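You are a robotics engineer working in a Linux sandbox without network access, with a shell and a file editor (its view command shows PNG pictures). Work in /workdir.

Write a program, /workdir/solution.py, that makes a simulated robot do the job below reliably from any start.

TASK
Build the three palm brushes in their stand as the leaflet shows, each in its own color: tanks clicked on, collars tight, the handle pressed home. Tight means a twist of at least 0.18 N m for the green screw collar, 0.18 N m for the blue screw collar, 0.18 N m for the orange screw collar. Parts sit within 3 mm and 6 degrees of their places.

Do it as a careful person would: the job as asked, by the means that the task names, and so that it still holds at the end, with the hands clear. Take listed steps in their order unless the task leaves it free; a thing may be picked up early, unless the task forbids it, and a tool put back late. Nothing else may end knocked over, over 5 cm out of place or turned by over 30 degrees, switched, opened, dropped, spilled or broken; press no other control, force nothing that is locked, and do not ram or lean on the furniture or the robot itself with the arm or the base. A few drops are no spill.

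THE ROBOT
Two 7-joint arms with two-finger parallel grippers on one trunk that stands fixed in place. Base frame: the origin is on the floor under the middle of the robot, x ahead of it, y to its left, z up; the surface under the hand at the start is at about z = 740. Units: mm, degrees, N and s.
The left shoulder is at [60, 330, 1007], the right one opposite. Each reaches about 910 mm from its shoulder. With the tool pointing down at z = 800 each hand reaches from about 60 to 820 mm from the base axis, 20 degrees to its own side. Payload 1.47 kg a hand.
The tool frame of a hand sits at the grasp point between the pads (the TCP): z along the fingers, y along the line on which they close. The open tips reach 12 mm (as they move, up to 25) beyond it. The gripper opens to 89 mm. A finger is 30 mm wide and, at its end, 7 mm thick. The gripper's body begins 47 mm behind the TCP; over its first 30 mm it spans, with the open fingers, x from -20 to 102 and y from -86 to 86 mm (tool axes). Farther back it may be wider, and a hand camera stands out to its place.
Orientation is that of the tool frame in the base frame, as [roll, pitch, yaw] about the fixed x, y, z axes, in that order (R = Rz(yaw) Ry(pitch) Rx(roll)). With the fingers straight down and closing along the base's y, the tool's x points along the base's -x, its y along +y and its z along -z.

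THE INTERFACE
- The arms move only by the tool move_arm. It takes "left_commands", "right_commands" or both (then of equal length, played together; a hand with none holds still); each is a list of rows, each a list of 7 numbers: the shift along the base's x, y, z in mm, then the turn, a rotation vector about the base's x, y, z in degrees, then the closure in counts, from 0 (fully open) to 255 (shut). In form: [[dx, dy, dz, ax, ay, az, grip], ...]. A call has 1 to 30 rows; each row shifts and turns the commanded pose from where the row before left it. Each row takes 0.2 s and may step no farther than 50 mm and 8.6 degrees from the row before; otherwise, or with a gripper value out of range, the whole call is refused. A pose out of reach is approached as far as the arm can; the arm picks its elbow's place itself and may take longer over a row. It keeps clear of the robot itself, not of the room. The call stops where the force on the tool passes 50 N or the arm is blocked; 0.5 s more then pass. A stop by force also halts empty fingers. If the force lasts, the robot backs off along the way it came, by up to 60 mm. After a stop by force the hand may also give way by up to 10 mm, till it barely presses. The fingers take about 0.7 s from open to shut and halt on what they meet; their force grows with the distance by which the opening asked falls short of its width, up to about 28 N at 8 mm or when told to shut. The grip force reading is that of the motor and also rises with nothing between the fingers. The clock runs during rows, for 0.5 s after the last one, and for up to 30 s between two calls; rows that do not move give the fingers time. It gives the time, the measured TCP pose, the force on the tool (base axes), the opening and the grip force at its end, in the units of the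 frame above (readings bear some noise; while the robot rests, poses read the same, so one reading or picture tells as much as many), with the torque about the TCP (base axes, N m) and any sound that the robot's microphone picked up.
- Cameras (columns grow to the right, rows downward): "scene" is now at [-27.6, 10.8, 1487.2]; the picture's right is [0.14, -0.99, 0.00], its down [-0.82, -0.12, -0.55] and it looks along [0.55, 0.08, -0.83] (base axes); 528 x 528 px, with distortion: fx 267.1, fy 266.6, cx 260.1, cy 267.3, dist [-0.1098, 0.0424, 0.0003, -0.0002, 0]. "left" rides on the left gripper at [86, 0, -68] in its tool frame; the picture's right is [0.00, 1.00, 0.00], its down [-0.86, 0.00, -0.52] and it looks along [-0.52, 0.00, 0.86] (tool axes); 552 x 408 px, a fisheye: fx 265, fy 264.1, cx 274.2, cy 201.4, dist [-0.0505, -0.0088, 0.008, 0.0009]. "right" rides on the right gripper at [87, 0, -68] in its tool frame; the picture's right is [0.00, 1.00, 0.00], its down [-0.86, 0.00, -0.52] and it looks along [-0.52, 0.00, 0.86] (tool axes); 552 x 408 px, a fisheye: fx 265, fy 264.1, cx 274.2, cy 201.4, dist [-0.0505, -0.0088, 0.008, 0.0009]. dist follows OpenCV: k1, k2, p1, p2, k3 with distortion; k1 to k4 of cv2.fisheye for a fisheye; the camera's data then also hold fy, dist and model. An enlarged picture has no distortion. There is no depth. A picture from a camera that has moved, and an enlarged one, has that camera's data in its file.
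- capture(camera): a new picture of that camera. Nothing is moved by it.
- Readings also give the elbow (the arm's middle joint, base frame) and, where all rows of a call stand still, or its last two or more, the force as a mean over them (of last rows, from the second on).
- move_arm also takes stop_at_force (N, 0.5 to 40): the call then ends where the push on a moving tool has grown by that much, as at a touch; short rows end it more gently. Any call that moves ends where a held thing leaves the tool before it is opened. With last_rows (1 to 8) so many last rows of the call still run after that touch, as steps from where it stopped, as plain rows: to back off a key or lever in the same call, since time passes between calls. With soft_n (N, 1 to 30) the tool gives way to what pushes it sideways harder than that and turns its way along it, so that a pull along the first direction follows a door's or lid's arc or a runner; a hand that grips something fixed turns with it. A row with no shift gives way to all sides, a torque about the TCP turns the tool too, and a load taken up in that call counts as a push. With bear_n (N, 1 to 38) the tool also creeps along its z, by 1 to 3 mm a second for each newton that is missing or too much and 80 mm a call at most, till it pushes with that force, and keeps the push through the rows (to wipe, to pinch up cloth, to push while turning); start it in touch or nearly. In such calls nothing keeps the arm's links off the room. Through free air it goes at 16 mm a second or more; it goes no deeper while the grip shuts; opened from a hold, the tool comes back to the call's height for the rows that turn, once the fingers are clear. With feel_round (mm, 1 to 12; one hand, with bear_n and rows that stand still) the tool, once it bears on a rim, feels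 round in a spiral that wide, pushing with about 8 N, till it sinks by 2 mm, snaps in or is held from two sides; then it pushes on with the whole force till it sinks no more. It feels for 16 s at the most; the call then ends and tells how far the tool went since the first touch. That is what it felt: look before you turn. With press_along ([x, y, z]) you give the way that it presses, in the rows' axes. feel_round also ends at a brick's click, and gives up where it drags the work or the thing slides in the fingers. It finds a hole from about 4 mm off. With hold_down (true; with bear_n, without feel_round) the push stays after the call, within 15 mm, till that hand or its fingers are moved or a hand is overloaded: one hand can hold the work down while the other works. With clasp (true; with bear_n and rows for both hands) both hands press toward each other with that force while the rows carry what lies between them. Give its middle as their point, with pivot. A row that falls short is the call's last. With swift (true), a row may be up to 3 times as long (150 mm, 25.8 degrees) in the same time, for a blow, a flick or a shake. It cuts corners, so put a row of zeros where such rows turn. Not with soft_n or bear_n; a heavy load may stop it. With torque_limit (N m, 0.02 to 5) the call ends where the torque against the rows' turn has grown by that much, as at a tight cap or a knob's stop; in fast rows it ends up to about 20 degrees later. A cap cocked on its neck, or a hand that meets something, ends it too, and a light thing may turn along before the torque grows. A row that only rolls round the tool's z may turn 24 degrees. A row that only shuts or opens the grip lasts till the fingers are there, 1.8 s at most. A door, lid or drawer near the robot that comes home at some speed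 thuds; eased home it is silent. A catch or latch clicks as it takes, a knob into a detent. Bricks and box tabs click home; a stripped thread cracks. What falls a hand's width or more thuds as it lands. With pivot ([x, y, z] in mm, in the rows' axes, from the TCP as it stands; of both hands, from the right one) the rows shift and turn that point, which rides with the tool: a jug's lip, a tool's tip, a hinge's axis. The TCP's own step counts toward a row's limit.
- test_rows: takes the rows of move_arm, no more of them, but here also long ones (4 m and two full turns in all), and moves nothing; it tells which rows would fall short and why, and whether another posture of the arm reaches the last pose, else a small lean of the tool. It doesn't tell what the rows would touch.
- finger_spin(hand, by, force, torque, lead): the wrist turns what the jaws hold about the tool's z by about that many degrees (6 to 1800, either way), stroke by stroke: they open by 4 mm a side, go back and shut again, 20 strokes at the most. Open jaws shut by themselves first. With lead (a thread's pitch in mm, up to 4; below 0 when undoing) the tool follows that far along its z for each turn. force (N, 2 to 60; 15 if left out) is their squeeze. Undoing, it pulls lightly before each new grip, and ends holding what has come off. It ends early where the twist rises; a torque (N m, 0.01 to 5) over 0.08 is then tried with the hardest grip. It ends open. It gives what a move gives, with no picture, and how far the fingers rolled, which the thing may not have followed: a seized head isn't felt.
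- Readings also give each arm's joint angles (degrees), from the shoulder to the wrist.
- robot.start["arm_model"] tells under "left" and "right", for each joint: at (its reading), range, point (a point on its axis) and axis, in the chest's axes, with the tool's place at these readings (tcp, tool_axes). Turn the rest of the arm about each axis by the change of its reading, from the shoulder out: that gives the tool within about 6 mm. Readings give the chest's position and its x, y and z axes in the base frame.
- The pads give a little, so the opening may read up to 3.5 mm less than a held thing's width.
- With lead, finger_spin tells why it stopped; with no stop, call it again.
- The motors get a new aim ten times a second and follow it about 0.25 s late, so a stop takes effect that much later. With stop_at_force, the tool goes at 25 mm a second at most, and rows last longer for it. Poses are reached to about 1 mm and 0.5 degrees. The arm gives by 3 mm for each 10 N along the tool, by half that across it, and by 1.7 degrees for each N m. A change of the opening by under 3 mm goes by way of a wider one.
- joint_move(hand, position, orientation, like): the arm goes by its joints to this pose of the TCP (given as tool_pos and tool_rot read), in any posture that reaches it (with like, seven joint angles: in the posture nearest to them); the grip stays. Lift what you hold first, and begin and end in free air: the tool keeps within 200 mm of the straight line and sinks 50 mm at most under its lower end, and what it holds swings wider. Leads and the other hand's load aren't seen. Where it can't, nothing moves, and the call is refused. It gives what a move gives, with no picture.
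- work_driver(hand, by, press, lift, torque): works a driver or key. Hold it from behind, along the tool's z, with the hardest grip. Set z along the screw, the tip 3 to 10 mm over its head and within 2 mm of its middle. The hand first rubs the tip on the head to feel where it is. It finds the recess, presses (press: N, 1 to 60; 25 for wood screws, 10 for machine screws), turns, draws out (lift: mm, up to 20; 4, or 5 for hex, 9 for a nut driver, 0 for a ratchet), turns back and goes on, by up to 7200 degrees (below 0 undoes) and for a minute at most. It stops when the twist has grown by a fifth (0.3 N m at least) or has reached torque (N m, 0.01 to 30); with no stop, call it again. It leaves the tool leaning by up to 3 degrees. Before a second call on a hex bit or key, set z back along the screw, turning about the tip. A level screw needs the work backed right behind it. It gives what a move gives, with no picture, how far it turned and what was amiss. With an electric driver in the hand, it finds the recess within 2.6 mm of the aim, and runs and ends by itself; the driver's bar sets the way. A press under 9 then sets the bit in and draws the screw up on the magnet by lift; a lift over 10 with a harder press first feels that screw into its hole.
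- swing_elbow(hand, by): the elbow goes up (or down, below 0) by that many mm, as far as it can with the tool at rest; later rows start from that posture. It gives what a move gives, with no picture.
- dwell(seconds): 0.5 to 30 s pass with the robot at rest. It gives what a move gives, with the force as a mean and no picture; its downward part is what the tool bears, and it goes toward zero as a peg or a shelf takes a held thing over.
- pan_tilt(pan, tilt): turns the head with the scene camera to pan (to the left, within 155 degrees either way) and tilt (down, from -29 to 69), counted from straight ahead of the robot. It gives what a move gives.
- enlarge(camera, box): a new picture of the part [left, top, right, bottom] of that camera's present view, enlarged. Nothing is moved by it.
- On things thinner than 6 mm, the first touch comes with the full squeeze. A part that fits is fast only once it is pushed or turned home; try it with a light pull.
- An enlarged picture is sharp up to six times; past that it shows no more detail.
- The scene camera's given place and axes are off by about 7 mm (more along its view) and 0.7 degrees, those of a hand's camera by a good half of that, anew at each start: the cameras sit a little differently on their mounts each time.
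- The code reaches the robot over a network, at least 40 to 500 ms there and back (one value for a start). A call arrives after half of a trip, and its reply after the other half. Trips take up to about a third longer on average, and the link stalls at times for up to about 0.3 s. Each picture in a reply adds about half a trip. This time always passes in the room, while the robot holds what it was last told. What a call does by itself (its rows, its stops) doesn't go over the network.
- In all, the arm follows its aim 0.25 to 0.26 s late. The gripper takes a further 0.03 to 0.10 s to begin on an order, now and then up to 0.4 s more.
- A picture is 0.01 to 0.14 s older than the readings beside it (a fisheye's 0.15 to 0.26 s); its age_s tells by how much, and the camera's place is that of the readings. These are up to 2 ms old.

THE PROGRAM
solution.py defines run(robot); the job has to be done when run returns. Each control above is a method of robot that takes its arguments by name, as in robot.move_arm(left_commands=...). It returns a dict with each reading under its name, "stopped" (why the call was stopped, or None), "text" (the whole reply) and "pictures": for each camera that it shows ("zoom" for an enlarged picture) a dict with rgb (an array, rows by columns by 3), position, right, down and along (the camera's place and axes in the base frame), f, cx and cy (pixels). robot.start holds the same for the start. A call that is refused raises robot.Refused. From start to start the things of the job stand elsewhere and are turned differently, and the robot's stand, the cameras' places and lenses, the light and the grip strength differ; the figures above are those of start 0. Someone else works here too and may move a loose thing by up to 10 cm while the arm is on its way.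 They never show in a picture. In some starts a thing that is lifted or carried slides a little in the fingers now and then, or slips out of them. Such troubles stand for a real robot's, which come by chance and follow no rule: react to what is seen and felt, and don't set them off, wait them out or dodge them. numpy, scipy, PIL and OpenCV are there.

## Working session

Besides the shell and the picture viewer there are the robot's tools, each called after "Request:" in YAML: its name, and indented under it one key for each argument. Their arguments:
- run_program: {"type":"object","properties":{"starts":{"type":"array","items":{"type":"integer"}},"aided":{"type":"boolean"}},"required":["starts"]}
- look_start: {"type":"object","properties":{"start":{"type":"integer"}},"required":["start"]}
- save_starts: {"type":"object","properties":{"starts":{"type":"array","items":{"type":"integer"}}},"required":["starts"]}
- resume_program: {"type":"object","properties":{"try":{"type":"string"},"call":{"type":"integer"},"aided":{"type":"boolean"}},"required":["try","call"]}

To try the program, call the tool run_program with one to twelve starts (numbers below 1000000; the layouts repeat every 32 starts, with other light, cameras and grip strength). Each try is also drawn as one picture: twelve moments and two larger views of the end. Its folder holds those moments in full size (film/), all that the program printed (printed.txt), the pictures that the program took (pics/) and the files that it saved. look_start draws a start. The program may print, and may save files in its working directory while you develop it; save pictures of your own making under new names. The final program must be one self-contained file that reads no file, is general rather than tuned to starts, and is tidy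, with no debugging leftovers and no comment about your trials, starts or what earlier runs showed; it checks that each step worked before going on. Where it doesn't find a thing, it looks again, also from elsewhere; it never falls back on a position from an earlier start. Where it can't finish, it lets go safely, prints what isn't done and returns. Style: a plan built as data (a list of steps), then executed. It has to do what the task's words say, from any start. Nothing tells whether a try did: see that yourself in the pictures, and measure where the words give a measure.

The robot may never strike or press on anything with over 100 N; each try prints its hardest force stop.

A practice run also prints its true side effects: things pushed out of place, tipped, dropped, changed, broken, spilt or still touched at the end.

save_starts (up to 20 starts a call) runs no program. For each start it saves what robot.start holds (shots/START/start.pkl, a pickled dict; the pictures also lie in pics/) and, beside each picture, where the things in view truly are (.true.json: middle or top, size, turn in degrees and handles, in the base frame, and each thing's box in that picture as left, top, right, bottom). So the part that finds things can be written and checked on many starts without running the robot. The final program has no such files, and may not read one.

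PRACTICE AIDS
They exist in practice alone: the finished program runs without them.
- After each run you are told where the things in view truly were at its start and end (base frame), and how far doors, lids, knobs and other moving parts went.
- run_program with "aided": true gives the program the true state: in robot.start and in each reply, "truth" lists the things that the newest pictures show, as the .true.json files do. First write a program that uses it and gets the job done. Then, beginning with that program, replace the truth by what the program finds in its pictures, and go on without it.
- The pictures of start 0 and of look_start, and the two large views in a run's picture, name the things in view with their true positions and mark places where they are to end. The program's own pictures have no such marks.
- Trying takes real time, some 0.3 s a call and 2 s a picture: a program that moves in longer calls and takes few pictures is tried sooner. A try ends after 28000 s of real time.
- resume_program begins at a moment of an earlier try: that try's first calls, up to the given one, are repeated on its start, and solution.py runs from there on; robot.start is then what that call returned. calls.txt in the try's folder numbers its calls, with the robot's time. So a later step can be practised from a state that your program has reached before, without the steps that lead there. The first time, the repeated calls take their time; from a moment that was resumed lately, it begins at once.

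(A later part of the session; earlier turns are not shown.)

```bash
cd /workdir && ls && ls runs | tail -8 && wc -l src/* dev/*.py tools/*
```

```text
dev
pics
runs
shots
solution.py
src
start0
tmp
tools
018_start0
019_start0
019_start15
019_start4
020_start0
020_start15
020_start39
020_start4
    44 src/a_head.py
    98 src/b_geometry.py
   121 src/c1_shapes.py
   123 src/c2_kit.py
   191 src/d1_camera.py
   121 src/d2_stand.py
   197 src/d3_fit.py
    75 src/d4_survey.py
    86 src/e_room.py
   365 src/f_arm.py
    86 src/g_bench.py
   163 src/h_plan.py
   171 src/i_scout.py
   310 src/j_job.py
    73 dev/base0.py
    38 dev/cal0.py
    19 dev/cam0.py
    42 dev/collect1.py
    23 dev/hfit.py
    23 dev/hook.py
    33 dev/lib.py
    94 dev/mock.py
    21 dev/old.py
    35 dev/prof0.py
    16 dev/t.py
    38 dev/tight1.py
    32 dev/tight2.py
    26 dev/tight3.py
    86 dev/trace.py
    24 dev/ts.py
     7 tools/build.sh
    12 tools/calls.py
    17 tools/mont.py
    13 tools/show.py
     4 tools/sub.py
    12 tools/truth.py
  2839 total
```

```bash
cd /workdir && cat src/j_job.py
```

```text
# ------------------------------------------------------------------ the work

PITCH = 3.0
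COLLAR_TRAVEL = 12.0
TWIST_AIM = 0.42            # well above the 0.18 N m asked for
HOLD_Z, HOLD_LEAN, HOLD_DEPTH = PLATE_Z + 49, 78.0, 14.0
TURN_LEAN, TURN_SWING = 8.0, 16.0


class Job:
    """The steps of the plan."""

    def __init__(self, robot):
        self.link = Link(robot)
        self.arms = [Arm(self.link, side) for side in ("left", "right")]
        self.scout = Scout(self.link, self.arms)
        self.done = set()

    @property
    def bench(self):
        return self.scout.bench

    def bring(self, arm, tool, opening, *then):
        """Take an empty hand to the standoff of a tool frame, if there is a way."""
        route = arm.route(standoff(tool), self.scout.obstacles(arm), opening, (tool, *then))
        if route:
            arm.set_opening(opening)
            arm.travel(route)
        return bool(route)

    def close_in(self, arm, tool):
        """From the standoff to the tool frame, stopping at a touch."""
        if arm.move(tool, step=5, stop_at_force=5, still=1):
            arm.move(standoff(tool))
            raise Trouble(f"the {arm.side} hand met something")
        arm.trim(tool, within=0.7)

    def back_off(self, arm, still=0):
        arm.open(arm.opening + 10)
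        arm.move(standoff(arm.aim), still=still)

    def pick(self, part, grasps):
        """Take a loose part by the first of its grasps that can be reached. Gives the arm, or None."""
        fresh = False
        for _ in range(5):
            for grasp in itertools.islice(grasps(part), 12):
                arm, there = grasp.arm, standoff(grasp.tool)
                if fresh and norm(there.p - arm.aim.p) < 15 and norm(rotvec(there.R @ arm.aim.R.T)) < 20:
                    return self.grip(part, grasp)
                if grasp.blind and not fresh:
                    arm = next(self.scout.hovering(part.centre, 200), arm)
                    break
                self.scout.make_way(arm)
                if self.bring(arm, grasp.tool, grasp.opening, grasp.tool.shifted(UP * LIFT)):
                    if grasp.blind:
                        return self.grip(part, grasp)
                    break
            else:
                return None
            part, fresh = self.scout.examine(arm, part), True
        raise Trouble(f"the views of the {part} do not agree")

    def set_aside(self, arm):
        """Put the held part on a free spot, turned as it is."""
        load = arm.load.at(arm.aim @ arm.load.frame)
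        for spot in self.bench.free_spots(load.centre):
            shift = spot - [*load.centre[:2], load.bottom]
            tool = arm.aim.shifted(shift)
            route = arm.route(tool.shifted(UP * LIFT), self.scout.obstacles(arm), then=(tool, standoff(tool)))
            if route:
                arm.travel(route)
                arm.shift(-UP * (LIFT + 3), step=3, stop_at_force=4)
                self.back_off(arm)
                self.bench.loose.append(load.shifted(shift))
                return
        raise Trouble(f"there is no place for the {load}")

    def free_up(self, part):
        """Move a part that cannot be grasped properly, or else one of its neighbours."""
        bench = self.bench
        near = sorted(bench.loose, key=lambda other: norm(other.centre - part.centre))
        for other in [other for other in near if other.shape.round and norm(other.centre - part.centre) < 110]:
            planner = Planner(bench, self.arms, other)
            arm = self.pick(other, lambda it: itertools.chain(planner.grasps(it, ("upright", "lying")),
                                                              planner.endwise(it)))
            if arm:
                return self.set_aside(arm)
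        bench.loose = [other for other in bench.loose if not other.overlaps(part)]
        self.scout.mirages.append(part)
        raise Trouble(f"there is no way to grasp the {part}")

    def grip(self, part, grasp):
        arm = grasp.arm
        arm.set_opening(grasp.opening)
        arm.move(standoff(grasp.tool))
        self.close_in(arm, grasp.tool)
        before = arm.tool
        arm.shut()
        if not -3.5 < arm.opening - grasp.width < 2.5:
            arm.open(grasp.opening)
            arm.move(standoff(grasp.tool))
            raise Trouble(f"the fingers missed the {part}")
        self.bench.loose.remove(part)
        held = part.at(before.inverse() @ part.frame)
        arm.load = held.shifted(-held.centre * [0, 1, 0]).facing(vec(0, -1, 0))
        if arm.shift(UP * LIFT, step=10):
            raise Trouble(f"the {part} did not come along")
        return arm

    def measure_load(self, arm):
        tool = arm.tool
        part = arm.load.at(tool @ arm.load.frame)
        if arm.opening < 6:
            raise Trouble(f"the {part} slipped out")
        found = in_fingers(arm.look(part.centre, part.shape.bound + 18), tool, part)
        if found.score < 0.3:
            raise Trouble(f"the {part} is not seen in the fingers")
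        arm.load = found.at(tool.inverse() @ found.frame).facing(vec(0, -1, 0))

    def put(self, planner, arm):
        """Put the held part in its seat or, failing that, down in a better way. Gives how it was put."""
        for _ in range(6):
            placing = next(planner.placings(arm), None)
            if placing is None:
                raise Trouble(f"there is no place for the {arm.load}")
            arm.travel(placing.route)
            self.measure_load(arm)
            tool = placing.goal.frame @ arm.load.frame.inverse()
            if norm(tool.p - placing.tool.p) > 3 or norm(rotvec(tool.R @ placing.tool.R.T)) > 4:
                continue
            if self.lower(arm, tool, placing.purpose):
                self.back_off(arm, still=3)
                return placing
        raise Trouble(f"the {arm.load} does not go in")

    def lower(self, arm, tool, purpose):
        """Lower the load till the hand is at this tool frame. If it is held up, lift it again."""
        fitting, hover = arm.load.fitting, arm.aim
        entry, push, force = ((fitting.mouth - fitting.seat - fitting.drop, fitting.push, fitting.force)
                              if purpose == "seat" else (0, 1.0, 4))
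        arm.move(Frame([*tool.p[:2], hover.p[2]], tool.R))
        above = tool.shifted(UP * (entry + 4))
        stopped = arm.move(above, step=5, stop_at_force=4, still=1)
        if not stopped:
            arm.trim(above)
            stopped = arm.shift(-UP * (entry + 4 + push), step=2.5, stop_at_force=force, still=1)
            if stopped and purpose == "seat" and arm.tool.p[2] - tool.p[2] > 2.2:
                arm.play([], still=3, bear_n=force, feel_round=3, press_along=[0, 0, -1])
        if arm.opening < 6:
            raise Trouble(f"the {arm.load} slipped out")
        if arm.tool.p[2] - tool.p[2] < (2.2 if purpose == "seat" else 5):
            return True
        arm.move(hover, step=10)
        return False

    def install(self, kind, brush):
        bench = self.bench
        for _ in range(5):
            seat = bench.seat(kind, brush)
            if not any(str(part) == str(seat) for part in bench.loose):
                self.scout.survey()
            alike = [part for part in bench.loose if str(part) == str(seat)]
            if not alike:
                raise Trouble(f"the {seat} was not found")
            planner = Planner(bench, self.arms, seat)
            part = min(alike, key=lambda part: norm(part.centre - seat.centre))
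            arm = self.pick(part, planner.grasps)
            if arm is None:
                self.free_up(part)
                continue
            self.link.sounds.clear()
            placing = self.put(planner, arm)
            if placing.purpose != "seat":
                bench.loose.append(placing.goal)
                bench.stops.append(placing.goal.centre)
                continue
            part = self.scout.seated(arm.look(seat.centre, seat.shape.bound + 22), seat)
            if part is None:
                raise Trouble(f"the {seat} does not sit right")
            bench.built[kind, brush] = part
            return
        raise Trouble(f"the {seat} could not be set upright")

    def screw(self, brush):
        """Run a collar down its thread, pressing it so that the brush stays still."""
        collar = self.bench.built["collar", brush]
        arm = min(self.arms, key=lambda arm: norm(collar.centre - arm.shoulder))
        width = collar.fitting.bands[0].width
        grip = Frame(collar.frame.p + UP * (3 + tip_reach(width)), downward(arm.bearing(collar.centre)))
        self.scout.make_way(arm)
        if not self.bring(arm, grip, width + 10):
            raise Trouble(f"the {collar} is out of reach")
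        self.close_in(arm, grip)
        turned = 0
        while turned < COLLAR_TRAVEL / PITCH * 360 + 200:
            arm.roll(arm.roll_room(1))
            arm.trim(Frame(grip.p - UP * min(turned / 360 * PITCH, COLLAR_TRAVEL), arm.aim.R), within=0.6)
            arm.shut()
            if abs(arm.opening - width) > 2.5:
                raise Trouble(f"the fingers missed the {collar}")
            stroke = arm.roll_room(-1)
            if arm.roll(-stroke, wait=3, bear_n=5):
                raise Trouble(f"the {collar} does not turn")
            turned += stroke
            arm.open(width + 10)
        arm.move(standoff(arm.aim), still=3)
        del self.bench.built["collar", brush]
        down = collar.shifted(-UP * COLLAR_TRAVEL)
        self.bench.built["collar", brush] = self.scout.seated(arm.look(down.centre, 50), down) or down

    def hold_tank(self, arm, tool):
        """Close on a tank, in the gap between the brush head and the collar."""
        width = FITTINGS["tank"].bands[0].width
        self.close_in(arm, tool)
        for _ in range(4):
            arm.trim(tool)
            arm.open(width + 9)
            arm.set_opening(width - 2)
            arm.play([], still=3)
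            excess = arm.opening - width
            if excess < 0.8:
                arm.shut()
                return
            arm.open(width + 15)
            tool = tool.shifted(UP * (1.5 if excess > 4.5 else -1.5))
        raise Trouble("the tank cannot be held")

    def tighten(self, brush):
        """One hand holds the tank from the side while the other one turns the collar tight."""
        bench, collar = self.bench, self.bench.built["collar", brush]
        turner, holder = sorted(self.arms, key=lambda arm: norm(collar.centre - arm.shoulder))
        width, ahead = collar.fitting.bands[0].width, bench.stand.yaw
        axis = (collar.centre + bench.built["head", brush].centre) / 2
        hold = Frame([*axis[:2], HOLD_Z], downward(ahead, HOLD_LEAN, ahead)) @ Frame([0, 0, -HOLD_DEPTH])
        grip = Frame([*axis[:2], collar.bottom + 3.5], downward(ahead, TURN_LEAN, ahead + 180))
        grip = grip @ Frame([0, 0, -tip_reach(width)])
        first, last = (grip.turned(UP * way * TURN_SWING, axis) for way in (1, -1))
        self.scout.park(turner)
        if not self.bring(holder, hold, 62):
            raise Trouble(f"the {brush} tank is out of reach")
        self.link.sounds.clear()
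        self.hold_tank(holder, hold)
        if not self.bring(turner, first, width + 11, last):
            raise Trouble(f"the {collar} is out of reach")
        twist = 0
        for _ in range(25):
            self.close_in(turner, first)
            turner.shut()
            turned = 0
            while twist < TWIST_AIM and turned < 2 * TURN_SWING:
                step = 2 if twist > 0.1 else 4
                turner.play([turner.aim.turned(-UP * step, axis)], still=1)
                twist, turned = turner.twist, turned + step
            if twist >= TWIST_AIM:
                break
            turner.open(width + 11)
        for arm in (turner, holder):
            self.back_off(arm)
        self.scout.park(turner, holder)
        if twist < TWIST_AIM:
            raise Trouble(f"the {collar} did not get tight")

    def clear_hands(self):
        self.scout.park(*self.arms)

    def let_go(self):
        """Put down what the hands hold and take them out of the way."""
        for arm in sorted(self.arms, key=lambda arm: -arm.aim.p[2]):
            if arm.load and arm.opening > 6:
                self.set_aside(arm)
            elif arm.closure == SHUT:
                self.back_off(arm)
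        self.clear_hands()

    def do(self, step):
        step.action(self, *step.arguments)
        self.done.add(str(step))


class Step(namedtuple("Step", "words action arguments", defaults=[()])):
    def __str__(self):
        return self.words.format(*self.arguments)


PLAN = [
    Step("find the stand", lambda job: job.scout.find_stand()),
    Step("calibrate the left camera", lambda job: job.scout.calibrate("left")),
    Step("calibrate the right camera", lambda job: job.scout.calibrate("right")),
    Step("calibrate the head camera", lambda job: job.scout.calibrate_head()),
    Step("survey the parts", lambda job: job.scout.survey()),
    *(Step("put in the {} of the {} brush", Job.install, (kind, brush)) for kind in STACK for brush in COLORS),
    *(Step("screw down the {} collar", Job.screw, (brush,)) for brush in COLORS),
    *(Step("tighten the {} collar", Job.tighten, (brush,)) for brush in COLORS),
    Step("put in the {}", Job.install, ("handle", None)),
    Step("clear the hands", Job.clear_hands),
]


def run(robot):
    job = Job(robot)
    for step in PLAN:
        for _ in range(3):
            try:
                job.do(step)
                break
            except Trouble as trouble:
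                print(f"{step}: {trouble}")
                job.let_go()
        else:
            return
```

```bash
cd /workdir && cat src/a_head.py src/b_geometry.py src/c1_shapes.py src/c2_kit.py
```

```text
"""Build three palm brushes in their stand and press the carrying handle home.

The head camera surveys the table. Each hand calibrates its own camera on the stand's
color dots and then measures every part, on the table, in its fingers and in its place,
by fitting the part's outline to the picture. Parts that lean, lie or stand on their
head are first set upright. Units: mm, degrees, N, N m.
"""
import itertools
from collections import Counter, namedtuple
from functools import cached_property, lru_cache

import cv2
import numpy as np
from numpy.linalg import norm
from scipy.optimize import least_squares
from scipy.spatial.distance import cdist
from scipy.spatial.transform import Rotation

COLORS = ("green", "blue", "orange")

# Heights in the base frame.
TABLE_Z = 740.0
BOARD_Z = TABLE_Z + 12
PLATE_Z = BOARD_Z + 10

# The kit, in the stand's frame: origin under the middle seat, x away from the robot.
SEAT_PITCH = 86.0
DOT_AREA = 630.0
Surface = namedtuple("Surface", "centre half top")
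PLATE = Surface((12, 0), (54, 130), PLATE_Z)
BOARD = Surface((-38, 0), (155, 385), BOARD_Z)
TABLE = Surface((160, 300), (400, 715), TABLE_Z)
LEAFLET_SIZE, LEAFLET_LEAN = (420.0, 297.0), 27.0
SOCKET_X, SOCKET_TOP = 53.0, PLATE_Z + 14
HANDLE_HOME, HANDLE_LEGS = (-38.0, -350.0, BOARD_Z), (-42.0, 42.0)
# Rings, sockets and holders: x, y, radius and top.
POSTS = ([(0, y * SEAT_PITCH, 31, PLATE_Z + 10) for y in (-1, 0, 1)]
         + [(SOCKET_X, y, 9, SOCKET_TOP) for y in HANDLE_LEGS]
         + [(-138, y, 10, BOARD_Z + (13 if y > 0 else 24)) for y in range(-120, 121, 48)]
         + [(HANDLE_HOME[0] + x, HANDLE_HOME[1], 8, BOARD_Z + 16) for x in HANDLE_LEGS])


class Trouble(Exception):
    """Something did not work out; the step may be tried again."""
# ------------------------------------------------------------------ geometry

UP = np.array([0.0, 0.0, 1.0])


def vec(*values):
    return np.array(values, float)


def unit(v):
    return v / np.maximum(norm(v, axis=-1, keepdims=True), 1e-9)


def spin(rotvec):
    """Rotation matrix of a rotation vector in degrees."""
    return cv2.Rodrigues(np.radians(np.asarray(rotvec, float)))[0]


def rotvec(matrix):
    return Rotation.from_matrix(matrix).as_rotvec(degrees=True)


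def angle(a, b):
    return float(np.degrees(np.arccos(np.clip(unit(a) @ unit(b), -1, 1))))


def swing(a, b):
    """The shortest rotation vector that takes direction a to direction b."""
    axis = np.cross(a, b)
    if norm(axis) < 1e-6:
        axis = np.cross(a, vec(0.6, 0.8, 0))
    return unit(axis) * angle(a, b)


def heading(v):
    return float(np.degrees(np.arctan2(v[1], v[0])))


def level(degrees):
    """The level unit vector with this heading."""
    return vec(np.cos(np.radians(degrees)), np.sin(np.radians(degrees)), 0)


def wrap(degrees):
    return (degrees + 180) % 360 - 180


def downward(yaw, lean=0.0, toward=0.0):
    """Tool axes: fingers down, camera at heading yaw, then the fingers leaned toward a heading."""
    return spin(level(toward - 90) * lean) @ spin(UP * yaw) @ np.diag([1.0, -1.0, -1.0])


def lean_and_yaw(axes):
    """Split tool axes into a level rotation vector and the yaw that precedes it."""
    lean = swing(-UP, axes[:, 2])
    return lean, heading(spin(-lean) @ axes[:, 0])


class Frame:
    """An origin p and axes R (as columns)."""

    def __init__(self, p, R=None):
        self.p = np.array(p, float)
        self.R = np.eye(3) if R is None else np.array(R, float)

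    @classmethod
    def along(cls, p, axis):
        return cls(p, spin(swing(UP, axis)))

    @property
    def axis(self):
        return self.R[:, 2]

    @property
    def yaw(self):
        return heading(self.R[:, 0])

    def out(self, points):
        return np.asarray(points, float) @ self.R.T + self.p

    def into(self, points):
        return (np.asarray(points, float) - self.p) @ self.R

    def shifted(self, by):
        return Frame(self.p + by, self.R)

    def turned(self, by, about):
        turn = spin(by)
        return Frame(about + turn @ (self.p - about), turn @ self.R)

    def inverse(self):
        return Frame(-self.p @ self.R, self.R.T)

    def __matmul__(self, other):
        return Frame(self.out(other.p), self.R @ other.R)


BASE = Frame(np.zeros(3))
# ------------------------------------------------------------------ shapes

Sight = namedtuple("Sight", "points tangents outward weights outer rimmed body bare")


class Lathe:
    """A closed profile of (radius, height), swept round the z axis or round a rectangle."""

    SIDES, GRID = 48, 5

    def __init__(self, profile, x=0.0, stretch=(0.0, 0.0), drawn=True, painted=True):
        self.profile, self.at, self.stretch = vec(*profile), vec(x, 0, 0), vec(*stretch)
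        self.drawn, self.painted = drawn, painted and drawn
        turns = (np.arange(self.SIDES) + 0.5) * 2 * np.pi / self.SIDES
        around = np.c_[np.cos(turns), np.sin(turns)]
        self.rings = self.at + [np.c_[r * around + (r > 0) * np.sign(around) * stretch, np.full(self.SIDES, h)]
                                for r, h in profile]
        fine = np.zeros((self.profile.max(axis=0)[::-1] * self.GRID + 4).astype(int), np.uint8)
        corners = np.round((self.profile * self.GRID + [0, 1]) * 16).astype(np.int32)
        self.section = cv2.fillPoly(fine, [corners], 1, shift=4) > 0
        self.filled = np.maximum.accumulate(self.section[:, ::-1], axis=1)[:, ::-1]

    def contains(self, points, filled=False):
        flat = np.maximum(np.abs(points[..., :2] - self.at[:2]) - self.stretch, 0)
        rows, columns = self.section.shape
        r = np.minimum(np.hypot(flat[..., 0], flat[..., 1]) * self.GRID + 0.5, columns - 1)
        h = np.clip(points[..., 2] * self.GRID + 1.5, 0, rows - 1)
        return (self.filled if filled else self.section)[h.astype(int), r.astype(int)]

    def blocks(self, frame, margin):
        """Obstacles that enclose the piece: one for its widest stretch and one for the rest."""
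        r, h = self.profile.T
        wide = r > r.max() - 2.8
        for radius, heights in ((r.max(), h[wide]), (r[~wide].max(), h)):
            half = [*self.stretch + radius] if self.stretch.any() else [radius]
            middle = self.at + UP * (heights.min() + heights.max()) / 2
            yield Block(frame @ Frame(middle), vec(*half, np.ptp(heights) / 2) + margin)

    @cached_property
    def faces(self):
        """The four corners and the normal of each face."""
        a, d = self.rings, np.roll(self.rings, -1, axis=0)
        b, c = np.roll(a, -1, axis=1), np.roll(d, -1, axis=1)
        return a, b, c, d, unit(np.cross(c - a, d - b))

    def edges(self, spacing):
        """Points along the edges, each with the edge's direction and both faces' normals."""
        a, b, _, d, normals = self.faces
        found = []
        for start, end, other in ((a, b, np.roll(normals, 1, axis=0)), (d, a, np.roll(normals, 1, axis=1))):
            for p, q, m, n in zip(*(v.reshape(-1, 3) for v in (start, end, other, normals))):
                length = norm(q - p)
                if length > 0.1 and m.any() and n.any() and m @ n < 0.9999:
                    count = int(np.ceil(length / spacing))
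                    found += [[*(p + (q - p) * (i + 0.5) / count), *(q - p) / length, *m, *n,
                               length / count, self.painted] for i in range(count)]
        return np.array(found)

    def surface(self, spacing):
        """Points spread evenly over the faces, each with its normal."""
        a, b, c, d, normals = (v.reshape(-1, 3) for v in self.faces)
        areas = np.cumsum(norm(np.cross(c - a, d - b), axis=1) / 2)
        face = np.searchsorted(areas, np.arange(0.5, areas[-1], spacing ** 2))
        share = 0.15 + 0.7 * (np.arange(len(face))[:, None] * 0.618 % 1)
        points = ((a + b)[face] * share + (c + d)[face] * (1 - share)) / 2
        return np.c_[points, normals[face], np.full(len(face), self.painted)]


class Shape:
    """A rigid body made of lathes, and the edges that a camera sees of it."""

    def __init__(self, *pieces):
        self.pieces = pieces
        self.corners = np.vstack([piece.rings[:, ::2].reshape(-1, 3) for piece in pieces])
        self.height = self.corners[:, 2].max()
        self.radius = norm(self.corners[:, :2], axis=1).max()
        self.middle = UP * self.height / 2
        self.bound = norm(self.corners - self.middle, axis=1).max()
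        self.round = not any(piece.at.any() or piece.stretch.any() for piece in pieces)
        self.spacing = min(3.0, self.bound / 10)
        self.sights = {}

    @cached_property
    def edges(self):
        return np.vstack([piece.edges(self.spacing) for piece in self.pieces if piece.drawn])

    @cached_property
    def surface(self):
        return np.vstack([piece.surface(2.5 * self.spacing) for piece in self.pieces])

    def blocked(self, points, eye, through=False):
        """Whether the shape lies between each point and the eye, or anywhere on that line."""
        steps = np.arange(-2 * self.bound * through, 2 * self.bound, self.spacing / 3)
        probes = points[:, None] + unit(eye - points)[:, None] * steps[:, None]
        return np.any([piece.contains(probes, through).any(axis=1) for piece in self.pieces
                       if piece.drawn or not through], axis=0)

    def sight(self, eye):
        """The edges and the surface that show from a point in the shape's frame."""
        key = (*np.round(unit(eye - self.middle) * 30), round(25 * self.bound / norm(eye - self.middle)))
        if key not in self.sights:
            self.sights[key] = self.trace(eye)
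        return self.sights[key]

    def trace(self, eye):
        points, tangents, m, n, lengths, painted = np.split(self.edges, [3, 6, 9, 12, 13], axis=1)
        facing = np.sum([np.sum((eye - points) * normal, axis=1) > 0 for normal in (m, n)], axis=0)
        contour = (facing == 1) & (np.sum(np.cross(n, m) * tangents, axis=1) > 0)
        bend = 1 - np.sum(m * n, axis=1)
        seen = np.flatnonzero(contour | (facing == 2) & (bend > 0.1))
        seen = seen[~self.blocked(points[seen] + 0.35 * unit(m + n)[seen], eye)]
        points, tangents = points[seen], tangents[seen]
        outward = unit(np.cross(tangents, eye - points))
        outward *= np.where(np.sum(outward * (m + n)[seen], axis=1, keepdims=True) < 0, -1, 1)
        outer = contour[seen]
        outer[contour[seen]] = ~self.blocked((points + 0.6 * outward)[outer], eye, through=True)
        weights = lengths[seen, 0] * np.select([outer, contour[seen]], [1, 0.6], 0.3 * np.minimum(bend[seen], 1))
        skin = self.surface[np.sum(unit(eye - self.surface[:, :3]) * self.surface[:, 3:6], axis=1) > 0.15]
        skin = skin[~self.blocked(skin[:, :3] + 0.4 * skin[:, 3:6], eye)]
        return Sight(points, tangents, outward, weights / weights.sum(), outer, outer & (painted[seen, 0] > 0),
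                     skin[skin[:, 6] > 0, :3], skin[skin[:, 6] == 0, :3])
# ------------------------------------------------------------------ the kit

SHAPES = {
    "head": Shape(
        Lathe([(0, 0), (24, 0), (24, 16), (0, 16)], drawn=False),
        Lathe([(4.6, 16), (26, 16), (27, 17), (27, 29), (26, 30), (19.5, 30), (19.5, 35), (18.5, 36),
               (14, 36), (14, 30), (5.6, 30), (4.6, 29)])),
    "valve": Shape(Lathe([(0, 0), (3, 0), (4, 1), (4, 10), (7, 10), (7, 20.5), (5.5, 22), (0, 22)])),
    "tank": Shape(Lathe([(21, 0), (22.5, 0), (23.5, 1), (23.5, 37), (22.5, 38), (18.6, 38), (18.6, 47), (17.5, 48),
                         (13, 48), (13, 38), (5.4, 38), (4.6, 37.2), (4.6, 30), (20, 30), (20, 1)])),
    "plunger": Shape(Lathe([(0, 0), (3, 0), (4, 1), (4, 24), (9, 24), (9, 38.5), (7.5, 40), (0, 40)])),
    "button": Shape(Lathe([(10.5, 0), (17.9, 0), (17.9, 3), (12.9, 3), (12.9, 13), (10.9, 16), (3, 18), (0, 18),
                           (0, 12), (10.5, 12)])),
    "collar": Shape(Lathe([(20, 0), (25.3, 0), (25.3, 13.5), (23, 16), (13.8, 16), (13.8, 13), (20, 13)])),
    "handle": Shape(
        Lathe([(0, 112), (0.3, 112), (2.8, 113.2), (4, 116), (4, 126), (2.8, 128.8), (0.3, 130), (0, 130)],
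              stretch=(50, 4)),
        *(Lathe([(0, 0), (3, 0), (4, 1), (4, 113), (0, 113)], x=x, painted=False) for x in HANDLE_LEGS)),
}

Band = namedtuple("Band", "low high width")
Fitting = namedtuple("Fitting", [
    "bands",    # where the pads may grip it
    "seat",     # the height of its bottom when it is in
    "mouth",    # that height when it is about to enter
    "free",     # from how far up the fingers can reach it when it is in
    "shows",    # from how far up it can be seen then
    "drop",     # how far it may slide in by itself
    "push",     # how far past its seat the hand aims, to press it there
    "force",    # the push at which the hand stops
])
FITTINGS = {
    "head": Fitting([Band(17, 29, 54)], PLATE_Z, PLATE_Z + 10, 12, 0, 0, 1.2, 8),
    "valve": Fitting([Band(10, 20.5, 14)], PLATE_Z + 20, PLATE_Z + 30, 16, 10, 3.5, 0, 8),
    "tank": Fitting([Band(1, 37, 47)], PLATE_Z + 30, PLATE_Z + 36, 4, 0, 0, 4, 15),
    "plunger": Fitting([Band(24, 38.5, 18)], PLATE_Z + 44, PLATE_Z + 68, 34, 29, 6, 0, 8),
    "button": Fitting([Band(3, 13, 26), Band(0, 3, 36)], PLATE_Z + 78, PLATE_Z + 84, 0, 0, 0, 0.8, 7),
    "collar": Fitting([Band(0, 13.5, 50.6)], PLATE_Z + 80, PLATE_Z + 85, 1, 0, 0, 1.2, 7),
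    "handle": Fitting([Band(115, 127, 16)], PLATE_Z, SOCKET_TOP, 100, 14, 0, 5, 18),
}


class Part:
    """A part of the kit. Its frame stands under its middle, z pointing up as it is built in."""

    def __init__(self, kind, color, frame, score=0.0, shows_from=None):
        self.kind, self.color, self.frame, self.score = kind, color, frame, score
        self.shows_from = shows_from    # set where it is among other parts: the height from which it shows
        self.shape, self.fitting = SHAPES[kind], FITTINGS[kind]
        self.paint = f"pale {color}" if kind == "tank" else color

    def __str__(self):
        return f"{self.color} {self.kind}"

    def at(self, frame):
        return Part(self.kind, self.color, frame, self.score, self.shows_from)

    def shifted(self, by):
        return self.at(self.frame.shifted(by))

    def showing_from(self, height):
        return Part(self.kind, self.color, self.frame, self.score, height)

    def facing(self, y):
        """The same part, its frame turned about its axis so that y points about this way."""
        if not self.shape.round:
            y = self.frame.R[:, 1] * np.copysign(1, self.frame.R[:, 1] @ y)
        if abs(y @ self.frame.axis) > 0.9:
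            return self
        x = unit(np.cross(y, self.frame.axis))
        return self.at(Frame(self.frame.p, np.array([x, np.cross(self.frame.axis, x), self.frame.axis]).T))

    @cached_property
    def centre(self):
        return self.frame.out(self.shape.middle)

    @cached_property
    def corners(self):
        return self.frame.out(self.shape.corners)

    @property
    def bottom(self):
        return self.corners[:, 2].min()

    @property
    def tilt(self):
        return angle(self.frame.axis, UP)

    @property
    def lies_flat(self):
        """Whether it would stay like this on level ground."""
        slender = self.shape.height > 2 * self.shape.radius
        return abs(self.tilt - 90) > 86 or slender and abs(self.tilt - 90) < 15

    def overlaps(self, other):
        if not (self.shape.round and other.shape.round):
            return False
        return norm(self.centre - other.centre) < 0.65 * (self.shape.radius + other.shape.radius) + 4

    def pieces(self):
        """The corners and the obstacles of each piece."""
        return [(self.frame.out(piece.rings.reshape(-1, 3)), list(piece.blocks(self.frame, 0)))
                for piece in self.shape.pieces]

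    def blocks(self, margin=0.0):
        return [block for piece in self.shape.pieces for block in piece.blocks(self.frame, margin)]

    def balls(self):
        points = np.vstack([self.corners[::5], self.frame.out(self.shape.surface[::5, :3])])
        return np.c_[points, np.ones(len(points))]

    def sight(self, eye):
        """What a camera at this point sees of the part, in the base frame."""
        frame = self.frame
        if self.shape.round:
            frame = Frame(frame.p, frame.R @ spin(UP * heading(frame.into(eye))))
        sight = self.shape.sight(frame.into(eye))
        if self.shows_from is not None:
            sight = sight._replace(weights=sight.weights * (sight.points[:, 2] >= self.shows_from),
                                   body=sight.body[sight.body[:, 2] >= self.shows_from])
        return sight._replace(points=frame.out(sight.points), tangents=sight.tangents @ frame.R.T,
                              outward=sight.outward @ frame.R.T, body=frame.out(sight.body),
                              bare=frame.out(sight.bare))
```

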